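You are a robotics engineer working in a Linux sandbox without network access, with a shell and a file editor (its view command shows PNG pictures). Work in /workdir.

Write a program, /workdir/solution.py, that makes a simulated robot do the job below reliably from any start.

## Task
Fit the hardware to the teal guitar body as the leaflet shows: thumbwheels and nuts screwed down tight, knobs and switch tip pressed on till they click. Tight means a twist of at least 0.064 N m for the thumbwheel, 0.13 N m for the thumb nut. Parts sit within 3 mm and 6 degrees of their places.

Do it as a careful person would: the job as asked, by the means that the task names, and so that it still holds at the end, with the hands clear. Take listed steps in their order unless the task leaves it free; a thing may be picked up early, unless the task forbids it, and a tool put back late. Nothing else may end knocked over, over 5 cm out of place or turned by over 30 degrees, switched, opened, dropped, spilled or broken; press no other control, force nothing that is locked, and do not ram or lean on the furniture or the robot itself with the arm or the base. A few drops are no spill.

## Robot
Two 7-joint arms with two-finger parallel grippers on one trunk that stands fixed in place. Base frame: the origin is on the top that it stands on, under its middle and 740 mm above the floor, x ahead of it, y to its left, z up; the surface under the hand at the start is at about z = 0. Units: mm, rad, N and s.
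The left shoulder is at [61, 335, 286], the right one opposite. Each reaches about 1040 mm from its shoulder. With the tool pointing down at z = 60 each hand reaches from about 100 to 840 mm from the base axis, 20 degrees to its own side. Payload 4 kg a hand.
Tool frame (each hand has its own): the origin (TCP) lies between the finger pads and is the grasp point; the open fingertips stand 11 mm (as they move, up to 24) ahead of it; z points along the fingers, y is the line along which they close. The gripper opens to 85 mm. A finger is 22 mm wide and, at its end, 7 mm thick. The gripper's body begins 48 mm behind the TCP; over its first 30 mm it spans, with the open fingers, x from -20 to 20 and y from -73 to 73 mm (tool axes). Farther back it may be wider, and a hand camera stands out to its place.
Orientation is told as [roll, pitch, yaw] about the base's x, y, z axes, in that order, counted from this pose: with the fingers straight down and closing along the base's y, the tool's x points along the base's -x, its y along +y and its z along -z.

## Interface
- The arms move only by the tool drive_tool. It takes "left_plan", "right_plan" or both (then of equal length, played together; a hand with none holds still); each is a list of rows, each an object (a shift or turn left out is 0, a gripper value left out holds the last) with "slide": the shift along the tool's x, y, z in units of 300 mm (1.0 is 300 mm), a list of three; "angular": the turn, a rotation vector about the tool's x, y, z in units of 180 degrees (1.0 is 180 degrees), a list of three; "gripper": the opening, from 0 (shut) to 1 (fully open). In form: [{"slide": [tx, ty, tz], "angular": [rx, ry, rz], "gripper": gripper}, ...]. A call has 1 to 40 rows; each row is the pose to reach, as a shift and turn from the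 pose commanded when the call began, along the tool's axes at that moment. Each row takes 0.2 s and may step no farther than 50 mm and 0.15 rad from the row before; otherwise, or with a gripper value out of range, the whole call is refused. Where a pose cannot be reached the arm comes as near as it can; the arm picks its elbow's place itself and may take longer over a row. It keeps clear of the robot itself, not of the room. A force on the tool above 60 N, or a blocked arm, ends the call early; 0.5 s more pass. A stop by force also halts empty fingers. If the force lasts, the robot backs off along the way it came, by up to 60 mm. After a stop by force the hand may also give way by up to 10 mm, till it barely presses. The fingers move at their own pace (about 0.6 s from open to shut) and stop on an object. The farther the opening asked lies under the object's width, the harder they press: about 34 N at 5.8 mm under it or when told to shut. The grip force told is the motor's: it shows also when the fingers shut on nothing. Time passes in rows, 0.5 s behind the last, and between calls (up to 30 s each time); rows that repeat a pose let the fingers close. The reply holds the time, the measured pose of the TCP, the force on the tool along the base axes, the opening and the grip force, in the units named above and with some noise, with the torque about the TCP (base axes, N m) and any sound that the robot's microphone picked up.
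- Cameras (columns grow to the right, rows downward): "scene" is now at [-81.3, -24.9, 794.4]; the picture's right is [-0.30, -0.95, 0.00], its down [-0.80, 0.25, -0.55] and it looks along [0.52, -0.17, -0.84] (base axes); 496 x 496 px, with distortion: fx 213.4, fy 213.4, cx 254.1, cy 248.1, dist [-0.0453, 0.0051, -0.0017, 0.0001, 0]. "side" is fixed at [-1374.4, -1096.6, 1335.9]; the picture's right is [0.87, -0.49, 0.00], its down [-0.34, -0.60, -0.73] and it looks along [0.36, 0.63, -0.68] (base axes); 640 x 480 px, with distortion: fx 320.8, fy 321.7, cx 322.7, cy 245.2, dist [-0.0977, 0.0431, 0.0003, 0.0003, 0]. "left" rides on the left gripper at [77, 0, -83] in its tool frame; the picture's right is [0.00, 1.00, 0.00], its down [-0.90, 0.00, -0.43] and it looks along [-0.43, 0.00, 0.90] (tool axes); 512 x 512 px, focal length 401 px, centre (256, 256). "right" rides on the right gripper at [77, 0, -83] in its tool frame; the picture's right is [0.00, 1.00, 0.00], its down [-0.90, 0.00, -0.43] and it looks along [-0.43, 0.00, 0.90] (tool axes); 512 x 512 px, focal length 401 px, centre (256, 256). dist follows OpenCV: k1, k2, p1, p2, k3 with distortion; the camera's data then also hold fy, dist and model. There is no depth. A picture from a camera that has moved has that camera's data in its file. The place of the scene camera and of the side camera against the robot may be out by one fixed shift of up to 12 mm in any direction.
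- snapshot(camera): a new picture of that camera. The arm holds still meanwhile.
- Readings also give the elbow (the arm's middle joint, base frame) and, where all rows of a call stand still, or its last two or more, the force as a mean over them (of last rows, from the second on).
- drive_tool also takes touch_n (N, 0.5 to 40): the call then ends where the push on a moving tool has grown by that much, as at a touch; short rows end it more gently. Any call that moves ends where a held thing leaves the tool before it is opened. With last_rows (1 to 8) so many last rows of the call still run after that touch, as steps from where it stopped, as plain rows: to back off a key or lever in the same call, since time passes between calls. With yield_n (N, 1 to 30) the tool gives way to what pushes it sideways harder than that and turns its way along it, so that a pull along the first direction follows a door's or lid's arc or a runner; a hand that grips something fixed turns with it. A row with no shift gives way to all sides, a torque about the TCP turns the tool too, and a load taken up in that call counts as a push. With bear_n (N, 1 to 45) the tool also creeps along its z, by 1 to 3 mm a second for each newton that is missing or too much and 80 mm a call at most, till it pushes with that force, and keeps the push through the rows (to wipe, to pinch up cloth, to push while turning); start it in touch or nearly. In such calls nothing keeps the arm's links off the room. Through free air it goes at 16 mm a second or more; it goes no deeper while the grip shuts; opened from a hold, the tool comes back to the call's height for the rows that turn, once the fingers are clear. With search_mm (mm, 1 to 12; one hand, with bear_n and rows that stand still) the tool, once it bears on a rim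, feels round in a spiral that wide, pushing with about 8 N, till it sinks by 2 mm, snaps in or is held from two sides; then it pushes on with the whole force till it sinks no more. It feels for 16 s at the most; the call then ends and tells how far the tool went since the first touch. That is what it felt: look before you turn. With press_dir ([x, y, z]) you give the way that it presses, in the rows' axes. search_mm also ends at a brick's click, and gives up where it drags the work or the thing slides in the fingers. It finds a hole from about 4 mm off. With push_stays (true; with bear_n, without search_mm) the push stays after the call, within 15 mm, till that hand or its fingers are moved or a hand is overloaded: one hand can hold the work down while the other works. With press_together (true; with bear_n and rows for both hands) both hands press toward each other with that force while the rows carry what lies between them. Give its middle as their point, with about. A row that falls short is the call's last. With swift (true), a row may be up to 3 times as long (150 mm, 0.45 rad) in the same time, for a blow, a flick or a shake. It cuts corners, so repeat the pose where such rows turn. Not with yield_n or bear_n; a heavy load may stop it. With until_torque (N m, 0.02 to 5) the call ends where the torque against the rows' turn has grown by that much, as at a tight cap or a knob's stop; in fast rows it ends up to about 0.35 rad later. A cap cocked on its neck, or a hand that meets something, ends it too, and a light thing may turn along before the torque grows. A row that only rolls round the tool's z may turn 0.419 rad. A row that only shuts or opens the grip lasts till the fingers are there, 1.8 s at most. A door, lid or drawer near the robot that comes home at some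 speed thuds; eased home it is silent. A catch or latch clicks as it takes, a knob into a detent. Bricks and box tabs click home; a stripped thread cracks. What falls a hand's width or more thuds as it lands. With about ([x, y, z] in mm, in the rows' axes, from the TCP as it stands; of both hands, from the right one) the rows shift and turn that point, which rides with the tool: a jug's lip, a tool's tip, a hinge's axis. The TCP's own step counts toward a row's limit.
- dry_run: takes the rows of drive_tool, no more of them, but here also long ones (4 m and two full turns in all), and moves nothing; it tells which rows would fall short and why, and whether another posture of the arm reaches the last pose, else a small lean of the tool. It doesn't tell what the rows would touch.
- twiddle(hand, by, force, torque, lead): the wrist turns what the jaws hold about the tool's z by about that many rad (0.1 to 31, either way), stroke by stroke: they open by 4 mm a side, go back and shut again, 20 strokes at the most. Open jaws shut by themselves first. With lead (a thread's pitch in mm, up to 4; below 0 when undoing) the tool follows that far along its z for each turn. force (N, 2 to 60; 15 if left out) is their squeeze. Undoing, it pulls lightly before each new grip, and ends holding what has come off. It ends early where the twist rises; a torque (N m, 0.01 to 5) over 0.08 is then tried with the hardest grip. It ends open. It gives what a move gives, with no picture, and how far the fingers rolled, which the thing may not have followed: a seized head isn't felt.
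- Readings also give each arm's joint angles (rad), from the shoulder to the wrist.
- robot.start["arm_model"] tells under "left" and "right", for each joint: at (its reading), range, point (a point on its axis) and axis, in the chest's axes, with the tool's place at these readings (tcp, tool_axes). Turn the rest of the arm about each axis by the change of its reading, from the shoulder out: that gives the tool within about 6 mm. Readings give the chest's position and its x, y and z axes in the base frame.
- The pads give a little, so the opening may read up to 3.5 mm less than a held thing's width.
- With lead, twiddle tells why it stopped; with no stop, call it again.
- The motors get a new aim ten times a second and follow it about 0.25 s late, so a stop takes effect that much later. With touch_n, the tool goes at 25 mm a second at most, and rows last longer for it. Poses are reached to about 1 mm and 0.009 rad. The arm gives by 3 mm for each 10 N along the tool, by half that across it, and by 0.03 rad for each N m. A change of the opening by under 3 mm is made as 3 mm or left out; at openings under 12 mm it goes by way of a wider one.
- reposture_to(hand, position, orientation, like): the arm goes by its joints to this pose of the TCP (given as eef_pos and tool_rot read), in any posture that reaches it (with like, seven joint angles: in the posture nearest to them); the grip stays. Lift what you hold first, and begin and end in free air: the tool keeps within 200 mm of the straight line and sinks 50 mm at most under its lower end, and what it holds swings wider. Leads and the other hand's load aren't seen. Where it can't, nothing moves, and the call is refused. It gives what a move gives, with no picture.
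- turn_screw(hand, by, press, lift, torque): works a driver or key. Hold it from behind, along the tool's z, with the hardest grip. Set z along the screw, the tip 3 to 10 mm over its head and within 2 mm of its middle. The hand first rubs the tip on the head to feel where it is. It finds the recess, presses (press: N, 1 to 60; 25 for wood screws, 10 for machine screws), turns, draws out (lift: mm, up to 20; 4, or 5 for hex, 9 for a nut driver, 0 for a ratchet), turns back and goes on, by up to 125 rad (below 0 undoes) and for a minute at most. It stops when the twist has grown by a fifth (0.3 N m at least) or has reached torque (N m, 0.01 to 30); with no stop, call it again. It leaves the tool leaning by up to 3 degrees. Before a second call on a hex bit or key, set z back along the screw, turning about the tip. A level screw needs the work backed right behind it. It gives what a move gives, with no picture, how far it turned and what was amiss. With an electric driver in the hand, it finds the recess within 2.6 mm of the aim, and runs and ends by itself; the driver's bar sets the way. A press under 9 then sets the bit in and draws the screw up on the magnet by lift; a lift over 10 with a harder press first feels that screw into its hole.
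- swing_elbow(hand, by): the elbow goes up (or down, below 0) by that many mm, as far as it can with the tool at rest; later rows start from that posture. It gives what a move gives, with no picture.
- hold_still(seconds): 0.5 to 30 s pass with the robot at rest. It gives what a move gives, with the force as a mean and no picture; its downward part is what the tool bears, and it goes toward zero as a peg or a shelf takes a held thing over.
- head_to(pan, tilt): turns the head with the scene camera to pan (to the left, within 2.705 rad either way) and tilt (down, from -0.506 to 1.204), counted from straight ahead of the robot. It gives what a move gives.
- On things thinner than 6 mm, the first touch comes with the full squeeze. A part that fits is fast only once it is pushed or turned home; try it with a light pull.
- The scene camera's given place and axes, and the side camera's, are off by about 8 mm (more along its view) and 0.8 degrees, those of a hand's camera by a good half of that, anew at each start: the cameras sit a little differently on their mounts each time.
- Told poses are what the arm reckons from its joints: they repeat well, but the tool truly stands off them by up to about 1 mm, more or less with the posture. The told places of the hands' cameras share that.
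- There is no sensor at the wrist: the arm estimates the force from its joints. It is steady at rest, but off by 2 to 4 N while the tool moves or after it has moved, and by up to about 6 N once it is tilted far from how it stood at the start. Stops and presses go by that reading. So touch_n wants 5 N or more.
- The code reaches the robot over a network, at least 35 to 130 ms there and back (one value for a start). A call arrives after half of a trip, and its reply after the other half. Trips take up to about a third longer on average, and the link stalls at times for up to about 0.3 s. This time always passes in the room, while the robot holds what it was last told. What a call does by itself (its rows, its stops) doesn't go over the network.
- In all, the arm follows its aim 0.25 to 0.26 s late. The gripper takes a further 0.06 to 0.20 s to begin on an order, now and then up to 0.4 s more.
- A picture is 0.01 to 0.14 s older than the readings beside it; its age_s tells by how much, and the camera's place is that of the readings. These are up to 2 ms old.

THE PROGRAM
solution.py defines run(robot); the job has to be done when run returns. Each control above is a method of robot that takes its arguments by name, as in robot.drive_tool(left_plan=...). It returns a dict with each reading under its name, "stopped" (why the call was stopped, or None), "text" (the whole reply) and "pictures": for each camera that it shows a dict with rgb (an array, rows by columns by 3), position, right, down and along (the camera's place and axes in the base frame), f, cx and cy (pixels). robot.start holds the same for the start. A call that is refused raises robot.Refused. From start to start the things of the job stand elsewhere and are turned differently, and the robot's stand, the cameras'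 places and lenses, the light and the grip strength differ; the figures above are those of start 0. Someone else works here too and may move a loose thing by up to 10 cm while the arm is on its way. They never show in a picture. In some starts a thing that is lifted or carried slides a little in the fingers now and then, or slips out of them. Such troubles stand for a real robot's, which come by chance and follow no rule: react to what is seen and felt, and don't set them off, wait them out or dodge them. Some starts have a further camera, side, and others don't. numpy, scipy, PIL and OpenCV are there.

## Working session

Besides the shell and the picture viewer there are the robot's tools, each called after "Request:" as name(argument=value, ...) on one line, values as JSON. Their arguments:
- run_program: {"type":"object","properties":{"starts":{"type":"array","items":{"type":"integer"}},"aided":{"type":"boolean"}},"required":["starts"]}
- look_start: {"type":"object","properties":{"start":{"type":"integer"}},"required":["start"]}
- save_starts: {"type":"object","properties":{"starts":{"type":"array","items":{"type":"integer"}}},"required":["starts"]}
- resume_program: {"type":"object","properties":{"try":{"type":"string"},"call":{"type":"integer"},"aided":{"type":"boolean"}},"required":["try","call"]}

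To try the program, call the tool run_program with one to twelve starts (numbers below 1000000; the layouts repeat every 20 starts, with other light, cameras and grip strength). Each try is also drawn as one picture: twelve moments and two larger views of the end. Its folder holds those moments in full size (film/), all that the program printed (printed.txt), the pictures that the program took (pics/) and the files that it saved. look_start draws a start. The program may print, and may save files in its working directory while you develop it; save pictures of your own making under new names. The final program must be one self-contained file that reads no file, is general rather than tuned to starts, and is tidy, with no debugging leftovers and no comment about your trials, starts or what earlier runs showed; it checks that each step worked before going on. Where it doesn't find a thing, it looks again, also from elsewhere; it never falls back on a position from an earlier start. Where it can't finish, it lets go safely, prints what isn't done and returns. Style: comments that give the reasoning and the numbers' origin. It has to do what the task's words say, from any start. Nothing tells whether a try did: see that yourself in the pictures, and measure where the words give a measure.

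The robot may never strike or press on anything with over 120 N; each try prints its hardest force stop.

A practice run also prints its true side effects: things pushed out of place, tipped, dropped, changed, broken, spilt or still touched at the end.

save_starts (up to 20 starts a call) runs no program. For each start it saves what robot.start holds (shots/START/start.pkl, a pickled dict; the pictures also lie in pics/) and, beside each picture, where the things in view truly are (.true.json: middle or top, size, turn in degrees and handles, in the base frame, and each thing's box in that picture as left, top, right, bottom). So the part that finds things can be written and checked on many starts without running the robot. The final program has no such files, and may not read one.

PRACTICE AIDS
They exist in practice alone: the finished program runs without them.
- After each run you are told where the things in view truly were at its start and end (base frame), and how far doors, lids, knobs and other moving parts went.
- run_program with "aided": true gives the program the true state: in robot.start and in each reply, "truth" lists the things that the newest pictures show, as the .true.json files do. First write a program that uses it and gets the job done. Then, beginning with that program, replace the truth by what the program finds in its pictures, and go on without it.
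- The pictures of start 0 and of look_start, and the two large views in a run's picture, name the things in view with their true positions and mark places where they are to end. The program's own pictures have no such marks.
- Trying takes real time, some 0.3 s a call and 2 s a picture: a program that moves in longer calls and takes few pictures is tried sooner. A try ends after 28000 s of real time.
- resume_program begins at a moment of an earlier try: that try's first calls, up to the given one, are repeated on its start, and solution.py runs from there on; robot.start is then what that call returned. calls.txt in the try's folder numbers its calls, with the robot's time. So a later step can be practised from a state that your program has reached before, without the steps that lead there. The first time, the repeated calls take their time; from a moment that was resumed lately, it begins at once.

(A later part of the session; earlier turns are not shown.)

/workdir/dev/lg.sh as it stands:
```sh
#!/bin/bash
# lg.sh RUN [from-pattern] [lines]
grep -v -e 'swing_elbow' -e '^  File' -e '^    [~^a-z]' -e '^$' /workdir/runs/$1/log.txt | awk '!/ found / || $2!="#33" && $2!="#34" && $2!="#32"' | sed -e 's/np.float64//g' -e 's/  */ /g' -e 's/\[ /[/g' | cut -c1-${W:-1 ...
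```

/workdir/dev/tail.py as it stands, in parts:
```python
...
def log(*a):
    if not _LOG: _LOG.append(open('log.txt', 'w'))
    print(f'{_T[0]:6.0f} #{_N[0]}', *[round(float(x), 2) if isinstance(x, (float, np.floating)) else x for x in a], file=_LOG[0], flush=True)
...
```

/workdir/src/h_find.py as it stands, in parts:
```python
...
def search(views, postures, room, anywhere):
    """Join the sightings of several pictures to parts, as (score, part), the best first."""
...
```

View /workdir/dev/v/m.png

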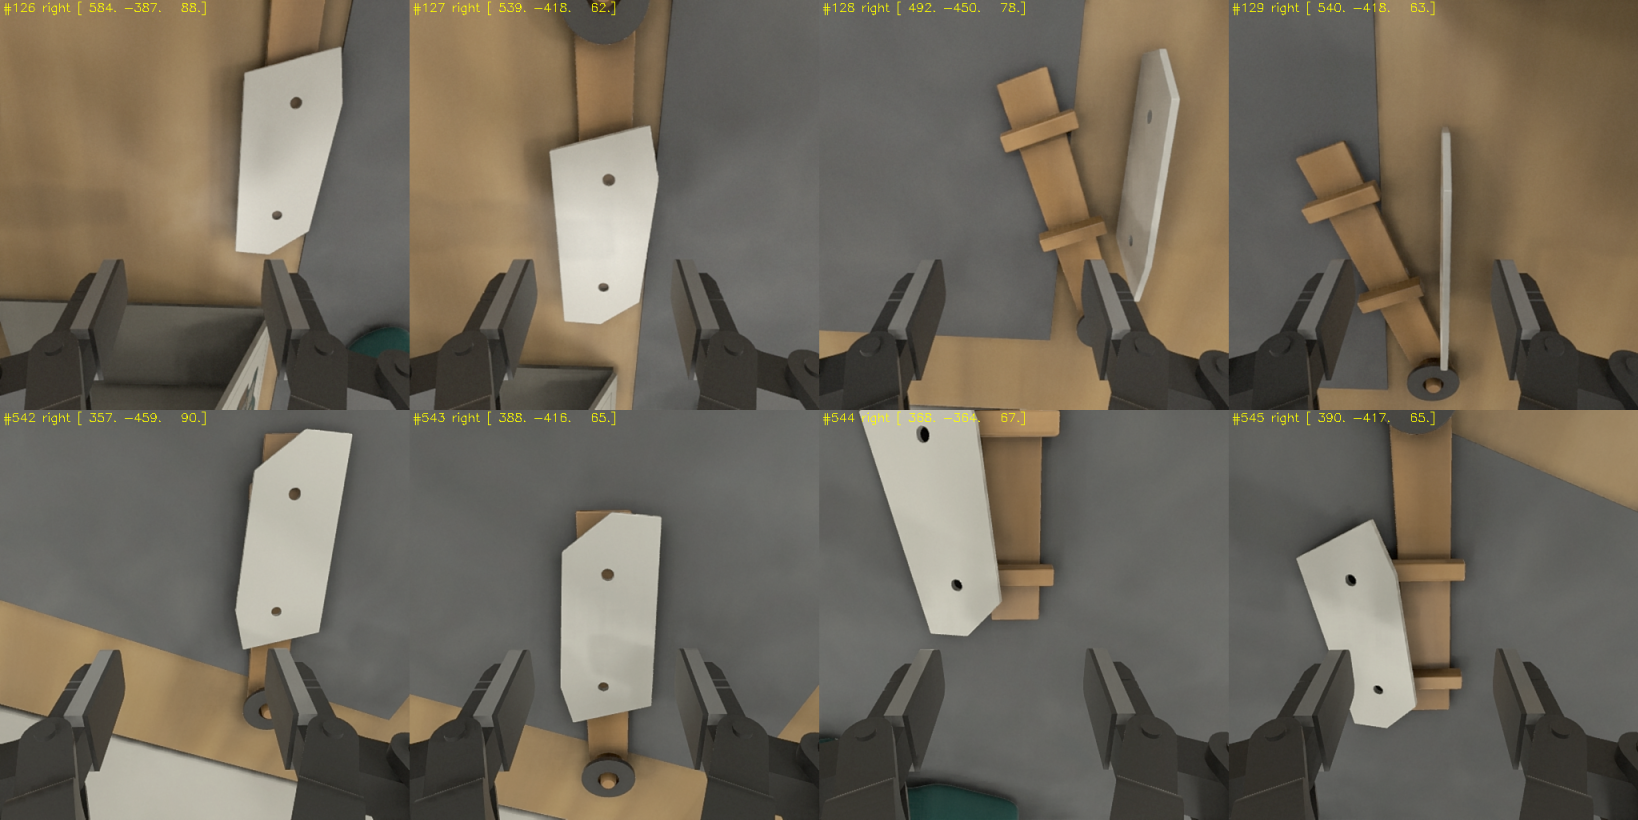

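```bash
cd /workdir; for s in 20 21 27 31 37 39; do echo "== $s"; W=200 dev/lg.sh 016_start$s | awk '/--- pickup ring/{p=1} /--- pickguard/{p=0} p' | grep -v -e '---' -e seek | head -24 | cut -c1-190; done
```

```text
== 20
 1872 #113 move pickup ring right cost 1.82 w 10.2 lean 0.0 from [424.95 -482.86 6. ] to [348.16 -87.9 46.9 ]
 1886 #115 loose pickup ring at [424.35 -482.13 6.56] off [-0.59 0.73 0.56] -0.0 match 0.92 paint 1.0
 1890 #115 down 0.04 [0.45 0.2 0.04] lift -1.2
 1892 #115 shut 10.3 of 10.2 moved [0.35 0.3 -0.06] lift -1.7
 1908 #117 held pickup ring [0.04 0.15 0.03] [0.16 0. -0.03] [0.98] | [0.04 0.15 0.03] [0.16 -0. -0.03] [0.98] |
 1908 #117 body off [0.26 -0.23 -0.14] -0.14 match [0.8 0.73] points 1152
 1912 #117 above [0.02 0.25 2.86] 0.29 depth wanted 2.0
 1914 #117 lowered [0.02 -0.15 -3.34] 0.21 depth 3.22 force [-0.5 -0.7 -2.1] lift -0.3
 1914 #117 eased depth 3.22 lift -0.3
 1925 #119 body off [-0.23 0.13 0.06] -0.01 match [0.81 0.76] points 1147
 1925 #119 seat pickup ring off [0.21 -0.09 -0.36] angle 0.6 match [0.95 0.91]
 1925 #119 move pickup ring right cost 2.24 w 10.2 lean 0.0 from [275.96 -547. 4. ] to [348.61 -185. 46.82]
 1941 #121 loose pickup ring at [276.03 -545.82 6.33] off [0.07 1.18 2.33] 0.0 match 0.93 paint 1.0
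 1945 #121 down -0.02 [-0.03 0.21 -0.02] lift -1.6
 1947 #121 shut 9.9 of 10.2 moved [0.07 0.21 -0.12] lift -1.6
 1964 #123 held pickup ring [0.04 0.12 0.04] [0.21 -0.29 -0.07] [0.93] | [-0.02 0.12 -0.01] [0.29 -1.02 0.06] [0.95] |
 1964 #123 body off [-0.02 -0.21 -0.26] -0.1 match [0.82 0.82] points 885
 1968 #123 above [0.31 0.08 3.38] 0.28 depth wanted 2.0
 1970 #123 lowered [0.41 0.38 -3.12] 0.28 depth 3.04 force [0. -0.1 -1.6] lift -1.5
 1970 #123 eased depth 3.04 lift -1.5
 1980 #125 body off [0.04 0.06 0.24] 0.03 match [0.79 0.84] points 809
 1980 #125 seat pickup ring off [0.06 0.23 -0.23] angle 0.0 match [0.97 0.91]
== 21
 2227 #138 move pickup ring right cost 1.75 w 10.2 lean 0.0 from [574.26 -461.54 4. ] to [349.26 -87.86 45.84]
 2240 #140 loose pickup ring at [573.56 -462.43 3.24] off [-0.69 -0.89 -0.76] 0.0 match 0.9 paint 1.0
 2244 #140 down -0.04 [0.31 -0.26 -0.04] lift 1.8
 2246 #140 shut 9.9 of 10.2 moved [0.21 -0.26 -0.14] lift 1.9
 2247 #140 TROUBLE the pickup ring cannot be brought to its seat in this grip
 2252 #140 TROUBLE the pickup ring cannot be brought to its seat in this grip
 2256 #140 drive_tool {} -> stopped in row 9 (right hand): the held thing left the tool; the commanded pose is now the measured one | stopped in row 9 (right hand): the held thing left the t
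 2258 #140 TROUBLE the pickup ring cannot be brought to its seat in this grip
 2272 #142 found pickup ring [567.73 -462.47 4. ] 2.98 0.98
 2272 #142 move pickup ring right cost 1.7 w 10.2 lean 0.0 from [567.73 -462.47 4. ] to [349.26 -87.86 45.84]
 2288 #144 loose pickup ring at [567.09 -462.62 3.34] off [-0.64 -0.15 -0.66] 0.0 match 0.91 paint 1.0
 2292 #144 down -0.44 [0.09 -0.47 -0.44] lift 1.7
 2295 #144 shut 9.9 of 10.2 moved [0.29 0.03 -0.34] lift 2.1
 2296 #144 TROUBLE the pickup ring cannot be brought to its seat in this grip
 2306 #145 held pickup ring [-0.15 0.3 -0.51] [0.78 -0.09 0.13] [0.59] | [0.09 0.28 -0.91] [1. -0.05 0.29] [0.59] |
 2310 #145 put down 0.7 1.3
 2312 #145 move pickup ring right cost 1.84 w 10.2 lean 0.0 from [575.96 -420.85 4. ] to [349.26 -87.86 45.84]
 2323 #147 loose pickup ring at [576.31 -420.59 3.31] off [0.35 0.26 -0.69] 0.01 match 0.91 paint 1.0
 2327 #147 down -0.21 [0.4 -0.36 -0.21] lift 1.6
 2329 #147 shut 9.9 of 10.2 moved [0.4 -0.36 0.09] lift 2.1
 2346 #149 held pickup ring [-0.19 0.8 -0.32] [0.2 -0.37 0.04] [0.74] | [-0.27 0.71 -0.71] [0.64 -2.26 0.18] [0.74] |
 2346 #149 body off [0.38 0.03 0.09] -0.11 match [0.86 0.73] points 877
 2351 #149 above [0.34 0.2 3.46] 0.3 depth wanted 2.0
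 2352 #149 lowered [0.34 0.9 -0.74] 0.26 depth 0.82 force [1.3 -0.5 6.5] lift 5.6
== 27
 2100 #138 move pickup ring right cost 1.85 w 10.2 lean 0.0 from [391.17 -659.41 6. ] to [348.05 -386.98 46.42]
 2114 #140 loose pickup ring at [390.78 -659.45 6.07] off [-0.39 -0.03 0.07] 0.0 match 0.95 paint 1.0
 2118 #140 down -0.16 [-0.18 0.41 -0.16] lift -0.1
 2120 #140 shut 10.4 of 10.2 moved [-0.28 0.41 -0.26] lift 0.0
 2121 #140 TROUBLE the pickup ring cannot be brought to its seat in this grip
 2127 #140 TROUBLE the pickup ring cannot be brought to its seat in this grip
 2134 #141 held pickup ring [-0. -0.05 0. ] [0.2 -0.27 -0.33] [0.98] | [-0.03 -0.05 -0.02] [0.17 -0.57 -0.37] [0.98] |
 2138 #141 put down 1.21 3.2
 2144 #141 move pickup ring right cost 1.84 w 10.2 lean 0.0 from [359.65 -671.79 6. ] to [348.05 -386.98 46.42]
 2156 #143 loose pickup ring at [360.01 -671.63 6.24] off [0.36 0.16 0.24] 0.0 match 0.94 paint 1.0
 2159 #143 down 0.26 [-0.66 0.03 0.26] lift 0.9
 2161 #143 shut 10.1 of 10.2 moved [-0.26 0.33 0.46] lift 1.2
 2175 #145 held pickup ring [-0.16 0.07 -0.28] [0.26 -0.14 -0.12] [0.96] | [-0.16 0.07 -0.31] [0.3 -0.42 -0.06] [0.96] |
 2175 #145 body off [0.48 -0.01 0.01] -0.07 match [0.73 0.59] points 927
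 2179 #145 above [0.12 -0.01 4.2 ] 0.2 depth wanted 2.0
 2180 #145 lowered [0.12 0.09 -2.7 ] 0.24 depth 2.82 force [-1.8 -0.5 -1.1] lift -0.9
 2180 #145 eased depth 2.82 lift -0.9
 2191 #147 body off [-0.12 -0.19 0.13] 0.03 match [0.78 0.78] points 1015
 2191 #147 seat pickup ring off [-0.21 -1.14 0.16] angle 0.0 match [0.95 0.94]
 2191 #147 move pickup ring right cost 1.23 w 48 lean 0.0 from [250.52 -771.46 6. ] to [348.83 -484.18 46.56]
 2203 #149 loose pickup ring at [251.29 -771.21 5.98] off [0.78 0.25 -0.02] -0.0 match 0.96 paint 1.0
 2207 #149 down -0.23 [0.01 0.11 -0.23] lift 0.8
 2210 #149 shut 48.1 of 48 moved [-0.09 0.21 -0.33] lift 0.5
 2223 #151 held pickup ring [-0.15 0.12 -0.32] [-0.01 0.35 0.01] [0.88] | [-0.14 0.12 -0.32] [-0.01 0.38 0.01] [0.88] |
== 31
 9634 #529 move pickup ring right cost 1.74 w 10.2 lean 0.0 from [569.26 -423.07 4. ] to [348.51 -37.7 45.83]
 9647 #531 loose pickup ring at [569.19 -423.18 3.24] off [-0.07 -0.11 -0.76] -0.0 match 0.92 paint 1.0
 9650 #531 down 0.16 [0.44 -0.39 0.16] lift -0.4
 9653 #531 shut 10.4 of 10.2 moved [0.34 -0.39 0.06] lift -0.5
 9667 #533 held pickup ring [0.07 -0.05 0.05] [0.3 -0.31 0.18] [0.76] | [0.02 -0.02 0.02] [0.23 -1.31 0.08] [0.77] |
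 9667 #533 body off [0.17 0.01 -0.16] -0.02 match [0.85 0.79] points 840
 9671 #533 above [-0.16 0.31 3.73] 0.41 depth wanted 2.0
 9672 #533 lowered [0.14 0.41 -0.17] 0.39 depth -0.04 force [0.9 -0.3 3.8] lift 4.8
 9690 #533 drive_tool {'bear_n': 10, 'press_dir': [-0.005351144583414739, 1.4990856583687084e-08, 0.9999856825233285], 'search_mm': 4} -> None | the right tool went since the first touch: [-
 9691 #533 searched [-2.06 -2.09 -4.17] depth 4.86 force [11.2 0.6 7.3]
 9694 #533 eased depth 4.84 lift 2.2
 9705 #535 body off [-1. 0.12 -0.03] 0.2 match [0.8 0.73] points 689
 9705 #535 seat pickup ring off [1.02 -0.13 -0.51] angle 1.1 match [0.95 0.85]
 9705 #535 move pickup ring right cost 1.55 w 48 lean 0.0 from [406.57 -303.41 6. ] to [348.15 -134.56 45.65]
 9718 #537 loose pickup ring at [406.12 -303.22 5.26] off [-0.45 0.2 -0.74] -0.0 match 0.98 paint 1.0
 9722 #537 down 0.09 [-0.22 -0.28 0.09] lift -0.3
 9725 #537 shut 48.0 of 48 moved [-0.42 -0.28 0.09] lift -0.2
 9736 #539 held pickup ring [0.15 0. 0.14] [0.32 0.2 0.23] [0.86] | [0.15 0. 0.14] [0.32 0.21 0.23] [0.86] |
 9736 #539 body off [0.55 -0.05 0.19] 0.2 match [0.78 0.65] points 1034
 9740 #539 above [-0.05 -0.28 3.79] 0.45 depth wanted 8.8
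 9742 #539 lowered [-0.45 0.12 -10.71] 0.4 depth 10.71 force [0.1 0. 1. ] lift 1.1
 9742 #539 eased depth 10.71 lift 1.1
 9752 #541 body off [-0.08 0.09 -0.07] 0.0 match [0.78 0.76] points 1133
 9752 #541 seat pickup ring off [0.07 0.3 -0.1 ] angle 0.1 match [0.95 0.91]
== 37
 1872 #110 move pickup ring left cost 2.07 w 10.2 lean 0.0 from [225.47 -227.64 6. ] to [348.73 112.52 46.01]
 1900 #112 loose pickup ring at [225.36 -226.45 5.11] off [-0.11 1.19 -0.89] -0.0 match 0.93 paint 1.0
 1904 #112 down 0.1 [0.08 0.22 0.1 ] lift -0.6
 1906 #112 shut 9.9 of 10.2 moved [0.18 0.12 -0. ] lift -0.4
 1920 #114 held pickup ring [-0.16 -0.58 -0.2 ] [0.07 -0.36 0.09] [0.93] | [-0.15 -0.54 -0.28] [0.05 -1.01 -0.05] [0.94] |
 1920 #114 body off [0.51 -0.12 -0.12] -0.0 match [0.79 0.64] points 1332
 1924 #114 above [-0.15 0.07 3.37] 0.15 depth wanted 2.0
 1926 #114 drive_tool {'touch_n': 7} -> stopped in row 5 (left hand): the force on the tool changed by as much as was asked; the commanded pose now lies on the row's line, as far along as th
 1927 #114 lowered [0.25 0.07 -0.53] 0.15 depth 0.53 force [1.1 -0.7 1.7] lift 3.5
 1938 #114 drive_tool {'bear_n': 10, 'press_dir': [-0.006205227967042749, 4.014879066108331e-08, 0.9999807473876061], 'search_mm': 4} -> stopped in row 5 (left hand): it sank and bears again
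 1940 #114 searched [-2.15 1.77 -4.03] depth 3.07 force [-0.3 -0.4 2.6]
 1945 #114 eased depth 0.37 lift 2.2
 1958 #116 body off [-0.08 0.25 -0.03] 0.06 match [0.8 0.74] points 1364
 1958 #116 seat pickup ring off [0.89 1.29 -0.54] angle 0.6 match [0.95 0.91]
 1958 #116 move pickup ring right cost 1.72 w 48 lean 0.0 from [629.13 -285.02 4. ] to [349.35 15.64 45.86]
 1982 #118 loose pickup ring at [629.02 -284.38 4.16] off [-0.11 0.64 0.16] 0.0 match 0.93 paint 1.0
 1986 #118 down -0.01 [-0.72 -0.02 -0.01] lift 3.4
 1989 #118 shut 48.0 of 48 moved [-0.62 -0.02 0.09] lift 3.5
 2002 #120 held pickup ring [-0.01 -0.01 0.02] [-0.46 0.24 -0.05] [0.86] | [-0.01 -0.01 0.01] [-0.45 0.26 -0.04] [0.86] |
 2002 #120 body off [-0.27 0.02 0.38] 0.01 match [0.85 0.62] points 1033
 2007 #120 above [-0.69 -0.07 3.61] 0.29 depth wanted 8.8
 2008 #120 drive_tool {'touch_n': 7} -> stopped in row 6 (right hand): the force on the tool changed by as much as was asked; the commanded pose now lies on the row's line, as far along as t
 2010 #120 lowered [0.41 0.33 0.01] 0.19 depth -0.01 force [-0.2 1.9 3.2] lift 0.8
 2015 #120 drive_tool {'bear_n': 10, 'press_dir': [0.004247958228417874, 4.482258250064224e-08, 0.9999909773847396], 'search_mm': 4} -> stopped in row 5 (right hand): it sank and bears again
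== 39
 1977 #113 move pickup ring right cost 1.51 w 48 lean 0.0 from [521.21 -409.25 4. ] to [299.16 63.62 46.27]
 2000 #115 loose pickup ring at [521.99 -409.44 4.11] off [0.78 -0.19 0.11] -0.0 match 0.97 paint 1.0
 2004 #115 down 0.14 [-0.09 -0.16 0.14] lift -0.1
 2007 #115 shut 48.1 of 48 moved [0.01 -0.16 0.24] lift 0.0
 2020 #117 held pickup ring [0.1 0.21 0.07] [0.31 -0.05 0.12] [0.91] | [0.1 0.21 0.07] [0.33 -0.05 0.12] [0.91] |
 2020 #117 body off [-0.72 -1.31 0.71] 0.1 match [0.8 0.82] points 1027
 2025 #117 above [-0.44 -0.21 3.56] 0.08 depth wanted 8.8
 2027 #117 drive_tool {'touch_n': 7} -> stopped in row 7 (right hand): the force on the tool changed by as much as was asked; the commanded pose now lies on the row's line, as far along as t
 2028 #117 lowered [0.16 0.69 -1.14] 0.08 depth 1.14 force [-0.3 0.2 1.3] lift 0.7
 2034 #117 drive_tool {'bear_n': 10, 'press_dir': [-0.0008106510002165114, 3.330307174815111e-09, 0.999999671422424], 'search_mm': 4} -> stopped in row 5 (right hand): it sank and bears agai
 2036 #117 searched [-2.04 -0.71 -11.24] depth 11.24 force [0.3 0.2 -0.3]
 2036 #117 eased depth 11.24 lift -0.9
 2048 #119 body off [0.11 -0.19 0.67] 0.04 match [0.71 0.71] points 1221
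 2048 #119 seat pickup ring off [-0.47 1.79 -1.53] angle 0.0 match [0.96 0.93]
 2048 #119 move pickup ring right cost 2.39 w 10.2 lean 0.0 from [590.92 -261.43 4. ] to [298.55 62.12 47.65]
 2065 #121 loose pickup ring at [591.66 -261.04 4.03] off [0.74 0.39 0.03] -0.0 match 0.89 paint 1.0
 2069 #121 down 0.18 [-0.24 -0.17 0.18] lift 0.4
 2071 #121 shut 9.9 of 10.2 moved [-0.14 -0.17 -0.02] lift -0.4
 2090 #123 held pickup ring [0.16 0.17 0.17] [0.22 -0.19 -0.15] [0.87] | [0.05 0.19 0.04] [0.18 -1.29 -0.16] [0.89] |
 2090 #123 body off [0.15 0.02 -0.01] 0.01 match [0.74 0.69] points 1017
 2095 #123 above [-0.24 -0.48 3.48] 0.15 depth wanted 2.0
 2096 #123 lowered [-0.24 -0.18 -3.22] 0.15 depth 3.14 force [-0.8 0.3 0.4] lift -0.2
 2096 #123 eased depth 3.14 lift -0.2
 2108 #125 body off [-0.38 -0.39 -0.74] -0.01 match [0.78 0.73] points 992
```

```bash
cd /workdir; grep -H calibrated runs/016*/log.txt | sed -e 's/runs.016_//' -e 's/log.txt//' -e 's/  */ /g' | cut -c1-150; cat > dev/stat.py <<'EOF'
import re,sys,glob,numpy as np,collections
np.set_printoptions(suppress=True,precision=2,linewidth=200)
seat=collections.defaultdict(list); srch=collections.defaultdict(list); low=collections.Counter()
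for d in sorted(glob.glob('/workdir/runs/%s*'%sys.argv[1])):
    kind=None
    for l in open(d+'/log.txt'):
        m=re.search(r'--- ([a-z ]+) \[',l)
        if m: kind=m.group(1)
        m=re.search(r'#(\d+) seat ([a-z ]+) off \[(.*?)\] angle ([\d.]+) match \[(.*?)\]',l)
        if m: seat[m.group(2)].append((d[-2:],int(m.group(1)),np.array(m.group(3).split(),float),float(m.group(4)),np.mean(np.array(m.group(5).split(),float))))
        if ' lowered ' in l: low[kind]+=1
        m=re.search(r'#(\d+) searched \[(.*?)\] depth ([-\d.]+)',l)
        if m: srch[kind].append((d[-2:],int(m.group(1)),float(m.group(3))))
for k,v in seat.items():
    o=np.array([x[2] for x in v]); print(k,len(v),'median',np.median(o,0),'match min/med',round(min(x[4] for x in v),2),round(np.median([x[4] for x in v]),2),'lowered',low[k],'searched',srch[k])
    for x in v:
        if np.hypot(*x[2][:2])>1.2 or x[3]>2.5 or x[4]<0.55 or (abs(x[2][2])>1.2 and not (k in('thumbwheel','thumb nut') and 4<x[2][2]<7.5)): print('     ',x)
EOF
python dev/stat.py 016
```

```text
start20/: 164 #25 calibrated right [ 4.41 -4.12 -4.11] [-0.19 0.03 -0.05] [348.32 -87.79 46.52] -89.89 0.95 8
start20/: 223 #33 calibrated left [ 7. 1.91 -6.81] [-0.05 0.49 0.35] [349.78 -87.79 46.56] -90.01 0.95 8
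start21/: 175 #25 calibrated right [ 2.33 3.51 12.74] [-0. -0.15 -0.24] [349.5 -88.1 45.76] -89.88 0.96 8
start21/: 237 #33 calibrated left [-0.1 -0.94 5.28] [0.22 0.39 0.11] [349.22 -88.79 45.65] -89.93 0.93 8
start22/: 162 #25 calibrated right [-3.92 -0.68 1.09] [ 0.15 -0.1 0.26] [348.8 12.03 45.8 ] -89.88 0.95 8
start22/: 224 #33 calibrated left [ 3.61 3.26 -11.65] [-0.1 -0.87 -0.38] [348.51 11.38 46.17] -89.99 0.97 8
start27/: 145 #25 calibrated right [ 1.75 -7.09 -8.94] [ 0.35 0.14 -0.45] [ 348.95 -388.06 46.08] -89.81 0.95 8
start27/: 200 #33 calibrated left [0.46 3.5 4.5 ] [-0.06 0.26 -0.29] [ 347.39 -387.55 39.24] -89.81 0.97 8
start29/: 159 #25 calibrated right [-0.37 -3.43 7.15] [-0.22 0.16 0.52] [348.82 12.08 45.68] -89.98 0.95 8
start29/: 218 #33 calibrated left [-2.19 -3.31 0.97] [ 0.18 0.16 -0.23] [349.29 11.38 45.78] -89.98 0.96 8
start30/: 159 #25 calibrated right [-3.77 0.18 11.26] [-0.2 0.11 0.37] [ 299.02 -137.84 45.64] -89.94 0.96 8
start30/: 219 #33 calibrated left [ 1.56 0.94 -1.47] [ 0.38 0.24 -0.2 ] [ 299.65 -138.74 45.9 ] -89.88 0.95 8
start31/: 169 #25 calibrated right [4.1 3.56 0.66] [-0.22 0.13 0.51] [348.65 -37.95 45.59] -89.99 0.96 8
start31/: 226 #33 calibrated left [-1.58 -2.44 5.56] [ 0.07 0.12 -0.53] [348.66 -37.67 45.73] -89.92 0.97 8
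start32/: 161 #25 calibrated right [ 1.31 -1.06 1.86] [-0.2 0.11 -0.23] [ 298.75 -238.51 46.59] -90.13 0.93 8
start32/: 222 #33 calibrated left [-4.34 -0.41 9.41] [-0.19 0.43 0.14] [ 298.86 -238.64 46.48] -89.91 0.93 8
start33/: 156 #25 calibrated right [-2.16 2.79 14.1 ] [ 0.14 -0.32 -0.02] [ 349.1 -187.57 45.47] -90.0 0.95 8
start33/: 214 #33 calibrated left [-0.43 4.03 -6.36] [-0.17 0.21 -0.28] [ 349.46 -187.39 45.66] -90.04 0.96 8
start34/: 161 #25 calibrated right [-4.18 -6.15 -2.19] [ 0.06 0.47 -0.06] [ 299.36 -237.26 45.31] -89.73 0.96 8
start34/: 223 #33 calibrated left [-3.95 -0.45 4.28] [0.56 0.2 0.01] [ 299.45 -238.27 46.06] -89.9 0.97 8
start37/: 169 #25 calibrated right [ 0.08 -6.13 5.12] [ 0.71 -0.04 -0.44] [349.54 111.69 46.18] -90.03 0.96 8
start37/: 235 #33 calibrated left [-0.97 -6.87 -2.06] [-0.45 0.19 -0.17] [349.61 111.49 45.74] -90.05 0.95 8
start39/: 184 #25 calibrated right [ 1.29 4.49 -7.61] [ 0.03 0.26 -0.19] [298.05 61.57 46.58] -89.78 0.93 8
start39/: 250 #33 calibrated left [-2.21 -5.73 -5.35] [-0.08 -0.08 -0.04] [298.91 62.93 46.04] -89.88 0.93 8
thumbwheel 95 median [0.02 0.05 4.32] match min/med 0.62 0.73 lowered 24 searched [('21', 47, 14.87), ('22', 47, 14.59), ('27', 42, 11.08), ('37', 37, 14.65)]
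      ('21', 39, array([-0.21, -0.63,  3.25]), 0.0, np.float64(0.75))
      ('27', 46, array([ 0.1 ,  0.54, 10.15]), 0.0, np.float64(0.705))
      ('27', 52, array([1.15, 0.96, 1.7 ]), 0.0, np.float64(0.75))
      ('27', 60, array([ 0.14, -0.65,  3.38]), 0.0, np.float64(0.655))
      ('31', 305, array([-0.1 , -0.09,  3.4 ]), 0.0, np.float64(0.75))
      ('31', 315, array([-0.77,  0.49,  3.82]), 0.0, np.float64(0.7350000000000001))
      ('31', 317, array([-1.09,  0.37,  3.  ]), 0.0, np.float64(0.7250000000000001))
      ('31', 319, array([-0.73,  0.37,  3.99]), 0.0, np.float64(0.7250000000000001))
      ('31', 323, array([0.02, 1.33, 3.07]), 0.0, np.float64(0.735))
      ('31', 325, array([-0.42,  1.15,  3.23]), 0.0, np.float64(0.7250000000000001))
      ('31', 327, array([-0.65,  0.99,  3.44]), 0.0, np.float64(0.7150000000000001))
      ('31', 329, array([-0.67,  0.9 ,  3.51]), 0.0, np.float64(0.72))
      ('31', 331, array([-0.86,  1.03,  3.19]), 0.0, np.float64(0.71))
      ('31', 333, array([-0.95,  0.13,  3.51]), 0.0, np.float64(0.71))
      ('31', 343, array([-0.76,  0.64,  3.68]), 0.0, np.float64(0.72))
      ('31', 345, array([-0.68,  0.77,  2.33]), 0.0, np.float64(0.71))
      ('32', 51, array([0.18, 0.43, 3.27]), 0.0, np.float64(0.72))
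      ('37', 39, array([-0.68, -0.66,  2.91]), 0.0, np.float64(0.6950000000000001))
bridge 11 median [ 0.08 -0.27 -0.25] match min/med 0.72 0.78 lowered 11 searched [('31', 359, 8.14), ('34', 61, 10.41)]
      ('31', 355, array([0.62, 0.37, 1.91]), 2.9, np.float64(0.8200000000000001))
      ('31', 361, array([ 0.01, -1.02,  1.6 ]), 0.2, np.float64(0.7150000000000001))
spacer 22 median [ 0.17  0.28 -0.36] match min/med 0.64 0.71 lowered 22 searched [('21', 63, 26.87), ('30', 69, 30.16), ('31', 365, 31.32), ('32', 63, 28.52)]
      ('30', 71, array([-0.19, -1.04, -1.27]), 0.0, np.float64(0.725))
tailpiece 11 median [-0.17 -0.12 -0.7 ] match min/med 0.76 0.78 lowered 11 searched [('27', 92, 20.61)]
      ('27', 94, array([-0.11, -1.37, -0.7 ]), 0.1, np.float64(0.76))
      ('33', 77, array([-0.  , -0.11, -1.39]), 0.1, np.float64(0.78))
      ('39', 81, array([ 0.34, -0.47, -1.36]), 0.2, np.float64(0.765))
thumb nut 63 median [0.07 0.01 5.6 ] match min/med 0.82 0.87 lowered 21 searched [('27', 100, 3.53)]
      ('32', 87, array([-0.35,  0.14, -1.21]), 0.0, np.float64(0.835))
bridge pickup 11 median [-0.41  0.27  0.23] match min/med 0.78 0.84 lowered 11 searched [('37', 102, 11.36)]
neck pickup 11 median [-0.12 -0.14 -0.15] match min/med 0.76 0.84 lowered 11 searched [('29', 114, 13.11), ('37', 108, 12.5)]
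      ('30', 108, array([ 0.21,  1.48, -0.81]), 0.4, np.float64(0.785))
pickup ring 21 median [ 0.07  0.07 -0.01] match min/med 0.84 0.93 lowered 24 searched [('21', 149, 4.54), ('27', 151, 10.82), ('30', 228, 10.44), ('31', 533, 4.86), ('37', 114, 3.07), ('37', 120, 10.19), ('39', 117, 11.24), ('39', 178, 2.24), ('39', 180, 2.8), ('39', 185, 2.25), ('39', 191, 2.44), ('39', 197, 1.36)]
      ('37', 116, array([ 0.89,  1.29, -0.54]), 0.6, np.float64(0.9299999999999999))
      ('37', 122, array([-0.3 ,  1.24, -0.65]), 0.1, np.float64(0.9299999999999999))
      ('39', 119, array([-0.47,  1.79, -1.53]), 0.0, np.float64(0.9450000000000001))
      ('39', 125, array([-0.05, -0.34,  6.91]), 0.1, np.float64(0.9299999999999999))
      ('39', 131, array([ 0.04, -0.22,  6.99]), 0.0, np.float64(0.925))
      ('39', 140, array([0.01, 0.1 , 7.55]), 0.2, np.float64(0.8999999999999999))
      ('39', 187, array([ 0.97, -0.68,  7.77]), 1.2, np.float64(0.925))
      ('39', 193, array([ 0.46, -6.4 ,  9.41]), 3.5, np.float64(0.845))
switch ring 7 median [ 0.07 -0.06  0.01] match min/med 0.78 0.86 lowered 7 searched []
switch tip 5 median [-0.23 -0.39 -0.18] match min/med 0.8 0.81 lowered 5 searched []
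tone knob 12 median [-0.07  0.19  0.47] match min/med 0.72 0.79 lowered 12 searched [('27', 379, 6.45), ('30', 263, 12.84)]
      ('20', 270, array([-0.15,  0.58,  1.55]), 0.0, np.float64(0.7849999999999999))
      ('27', 381, array([ 0.31, -0.02,  1.24]), 0.0, np.float64(0.715))
volume knob 12 median [0.06 0.02 0.23] match min/med 0.84 0.86 lowered 12 searched [('27', 395, 6.66), ('27', 402, 7.57)]
      ('27', 397, array([ 0.13, -0.54,  1.6 ]), 0.0, np.float64(0.86))
pickguard 3 median [ 0.17  0.09 -0.16] match min/med 0.92 0.94 lowered 3 searched []
```

```bash
cd /workdir; grep -E ' found ' runs/016_start31/log.txt | head -20 | sed -e 's/  */ /g' | cut -c1-120; W=150 dev/lg.sh 016_start31 | grep -v twiddle | sed -n 5,50p
```

```text
 226 #33 found pickup ring [ 569.26 -423.07 4. ] 2.58 0.97
 226 #33 found thumb nut [451.02 225.38 8. ] -0.0 0.94
 226 #33 found volume knob [524.24 276.55 8. ] 0.0 0.94
 226 #33 found pickguard [ 388.8 -414.97 15.5 ] -1.21 0.94
 226 #33 found pickup ring [ 406.57 -303.41 6. ] 1.74 0.94
 226 #33 found volume knob [396.84 291.12 10. ] 0.0 0.94
 226 #33 found thumbwheel [573.09 233.95 4. ] 0.0 0.93
 226 #33 found tailpiece [290.32 275.99 8. ] 1.49 0.89
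 226 #33 found spacer [208.13 185.01 6. ] 0.0 0.89
 226 #33 found bridge pickup [ 126.47 -246.8 11. ] 3.08 0.88
 226 #33 found thumbwheel [136.27 409.96 4. ] -0.0 0.87
 226 #33 found spacer [ 82.73 118.5 4. ] 0.0 0.87
 226 #33 found switch tip [ 89.51 246.85 6.05] 0.33 lies 0.87
 226 #33 found bridge [505.89 425.12 4.5 ] 2.65 0.86
 226 #33 found switch ring [ 423.32 -509.64 13.5 ] -0.0 0.84
 226 #33 found neck pickup [ 284.83 -470.78 13. ] 0.64 0.81
 226 #33 found tone knob [485.24 336.86 10. ] -0.0 0.74
 226 #33 found tone knob [349.43 341.29 10. ] 0.0 0.74
 396 #57 found thumbwheel [529.7 117.7 9.58] 0.12 lies 0.34
 1159 #112 found thumbwheel [573.04 234.26 4. ] 0.0 0.9
 226 #33 --- thumbwheel [-41. -37. 2.]
 226 #33 move thumbwheel left cost 0.59 w 19.16 lean 0.0 from [573.09 233.95 4. ] to [311.61 3.28 47.73]
 266 #35 loose thumbwheel at [573.41 234.71 7.63] off [0.32 0.76 3.63] -0.0 match 0.71 paint 0.0
 277 #37 seek thumbwheel [(0.41, 530.0, 121.0, 11.0), (0.38, 573.0, 235.0, 5.0), (0.28, 555.0, 21.0, 11.0)]
 297 #41 seek thumbwheel [(0.39, 308.0, 51.0, 55.0), (0.38, 530.0, 120.0, 11.0), (0.36, 391.0, 50.0, 55.0)]
 319 #45 seek thumbwheel [(0.38, 573.0, 235.0, 8.0), (0.38, 573.0, 235.0, 8.0), (0.38, 573.0, 235.0, 7.0)]
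 340 #49 seek thumbwheel [(0.38, 530.0, 119.0, 11.0), (0.34, 570.0, -228.0, 10.0), (0.32, 220.0, 376.0, 5.0)]
 373 #53 seek thumbwheel [(0.36, 530.0, 118.0, 11.0), (0.32, 220.0, 376.0, 6.0), (0.32, 220.0, 376.0, 6.0)]
 396 #57 seek thumbwheel [(0.34, 530.0, 118.0, 10.0), (0.32, 221.0, 376.0, 6.0), (0.32, 220.0, 376.0, 6.0)]
 396 #57 found thumbwheel [529.7 117.7 9.58] 0.12 lies 0.34
 396 #57 --- thumbwheel [-41. -37. 2.]
 396 #57 move thumbwheel right cost 2.4 w 19.16 lean -0.45 from [136.27 409.96 4. ] to [311.61 3.28 47.73]
 429 #59 loose thumbwheel at [136.13 408.78 4.24] off [-0.14 -1.18 0.24] 0.0 match 0.82 paint 1.0
 433 #59 down 0.39 [-0.32 -0.2 0.39] lift 1.1
 435 #59 shut 0.0 of 19.16 moved [0.68 1. 4.69] lift 3.0
 435 #59 TROUBLE the fingers shut to 0 mm on a thumbwheel of 19 mm
 441 #59 --- thumbwheel [-41. -37. 2.]
 441 #59 move thumbwheel right cost 2.77 w 19.16 lean 0.3 from [136.13 408.78 4.24] to [311.61 3.28 47.73]
 463 #60 dry run: right hand would fall short: row 5, 6 (row 5: the arm would meet the robot's body; short by 4.0 mm and 0.0 rad; no clear posture rea
 463 #60 dry run: right hand would fall short: row 5, 6 (row 5: the arm would meet the robot's body; short by 4.0 mm and 0.0 rad; no clear posture rea
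 463 #60 dry run: right hand would fall short: row 5, 6 (row 5: the arm would meet the robot's body; short by 4.0 mm and 0.0 rad; no clear posture rea
 463 #60 dry run: right hand would fall short: row 7, 8, 9, 10 (row 7: the arm would meet the robot's body; short by 4.0 mm and 0.0 rad; no clear post
 463 #60 dry run: right hand would fall short: row 7, 8, 9, 10 (row 7: the arm would meet the robot's body; short by 4.0 mm and 0.0 rad; no clear post
 463 #60 dry run: right hand would fall short: row 7, 8, 9, 10 (row 7: the arm would meet the robot's body; short by 4.0 mm and 0.0 rad; no clear post
 463 #60 dry run: right hand would fall short: row 8, 9, 10, 11, 12 (row 8: the arm would meet the robot's body; short by 4.0 mm and 0.0 rad; no clear
 463 #60 dry run: right hand would fall short: row 8, 9, 10, 11, 12 (row 8: the arm would meet the robot's body; short by 5.0 mm and 0.0 rad; no clear
 463 #60 dry run: right hand would fall short: row 8, 9, 10, 11, 12 (row 8: the arm would meet the robot's body; short by 4.0 mm and 0.0 rad; no clear
 463 #60 dry run: right hand would fall short: row 9, 10, 11, 12, 13 (row 9: the arm would meet the robot's body; short by 6.0 mm and 0.0 rad; no clea
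 463 #60 dry run: right hand would fall short: row 9, 10, 11, 12, 13 (row 9: the arm would meet the robot's body; short by 6.0 mm and 0.0 rad; no clea
 463 #60 dry run: right hand would fall short: row 9, 10, 11, 12, 13 (row 9: the arm would meet the robot's body; short by 6.0 mm and 0.0 rad; no clea
 463 #60 no way right [138.39 407.48 55.07]
 470 #60 dry run: right hand would fall short: row 17, 18, 19, 20, 21 (row 17: the arm would meet the robot's body; short by 10.0 mm and 0.035 rad; no
 470 #60 dry run: right hand would fall short: row 16, 17, 18, 19, 20, 21, 22, 23 (row 16: the arm would meet the other arm; short by 5.0 mm and 0.017
 470 #60 dry run: right hand would fall short: row 17, 18, 19, 20, 21, 22, 23, 24 (row 17: the arm would meet the other arm; short by 8.0 mm and 0.035
 470 #60 dry run: right hand would fall short: row 19, 20, 21, 22, 23, 24, 25, 26 (row 19: the arm would meet the other arm; short by 10.0 mm and 0.03
 470 #60 no way right [138.39 407.48 55.07]
 470 #60 TROUBLE the right arm has no free way to [138. 407. 55.]
 477 #60 --- thumbwheel [-41. -37. 2.]
 477 #60 move thumbwheel right cost 3.88 w 19.16 lean -0.45 from [136.13 408.78 4.24] to [311.61 3.28 47.73]
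 502 #62 loose thumbwheel at [133.15 412.45 3.49] off [-2.97 3.67 -0.75] -0.0 match 0.8 paint 1.0
 502 #62 --- thumbwheel [-41. -37. 2.]
 502 #62 move thumbwheel right cost 3.93 w 19.16 lean -0.45 from [133.15 412.45 4. ] to [311.61 3.28 47.73]
 525 #64 loose thumbwheel at [133.68 412.17 4.04] off [0.53 -0.28 0.04] -0.0 match 0.78 paint 1.0
 528 #64 down -0.11 [0.23 0.62 -0.11] lift 0.2
 530 #64 drive_tool {} -> stopped in row 1 (right hand): the held thing left the tool; the commanded pose is now the measured one | stopped in row 1 (
 533 #64 shut 0.0 of 19.16 moved [1.23 1.72 4.79] lift 0.5
```

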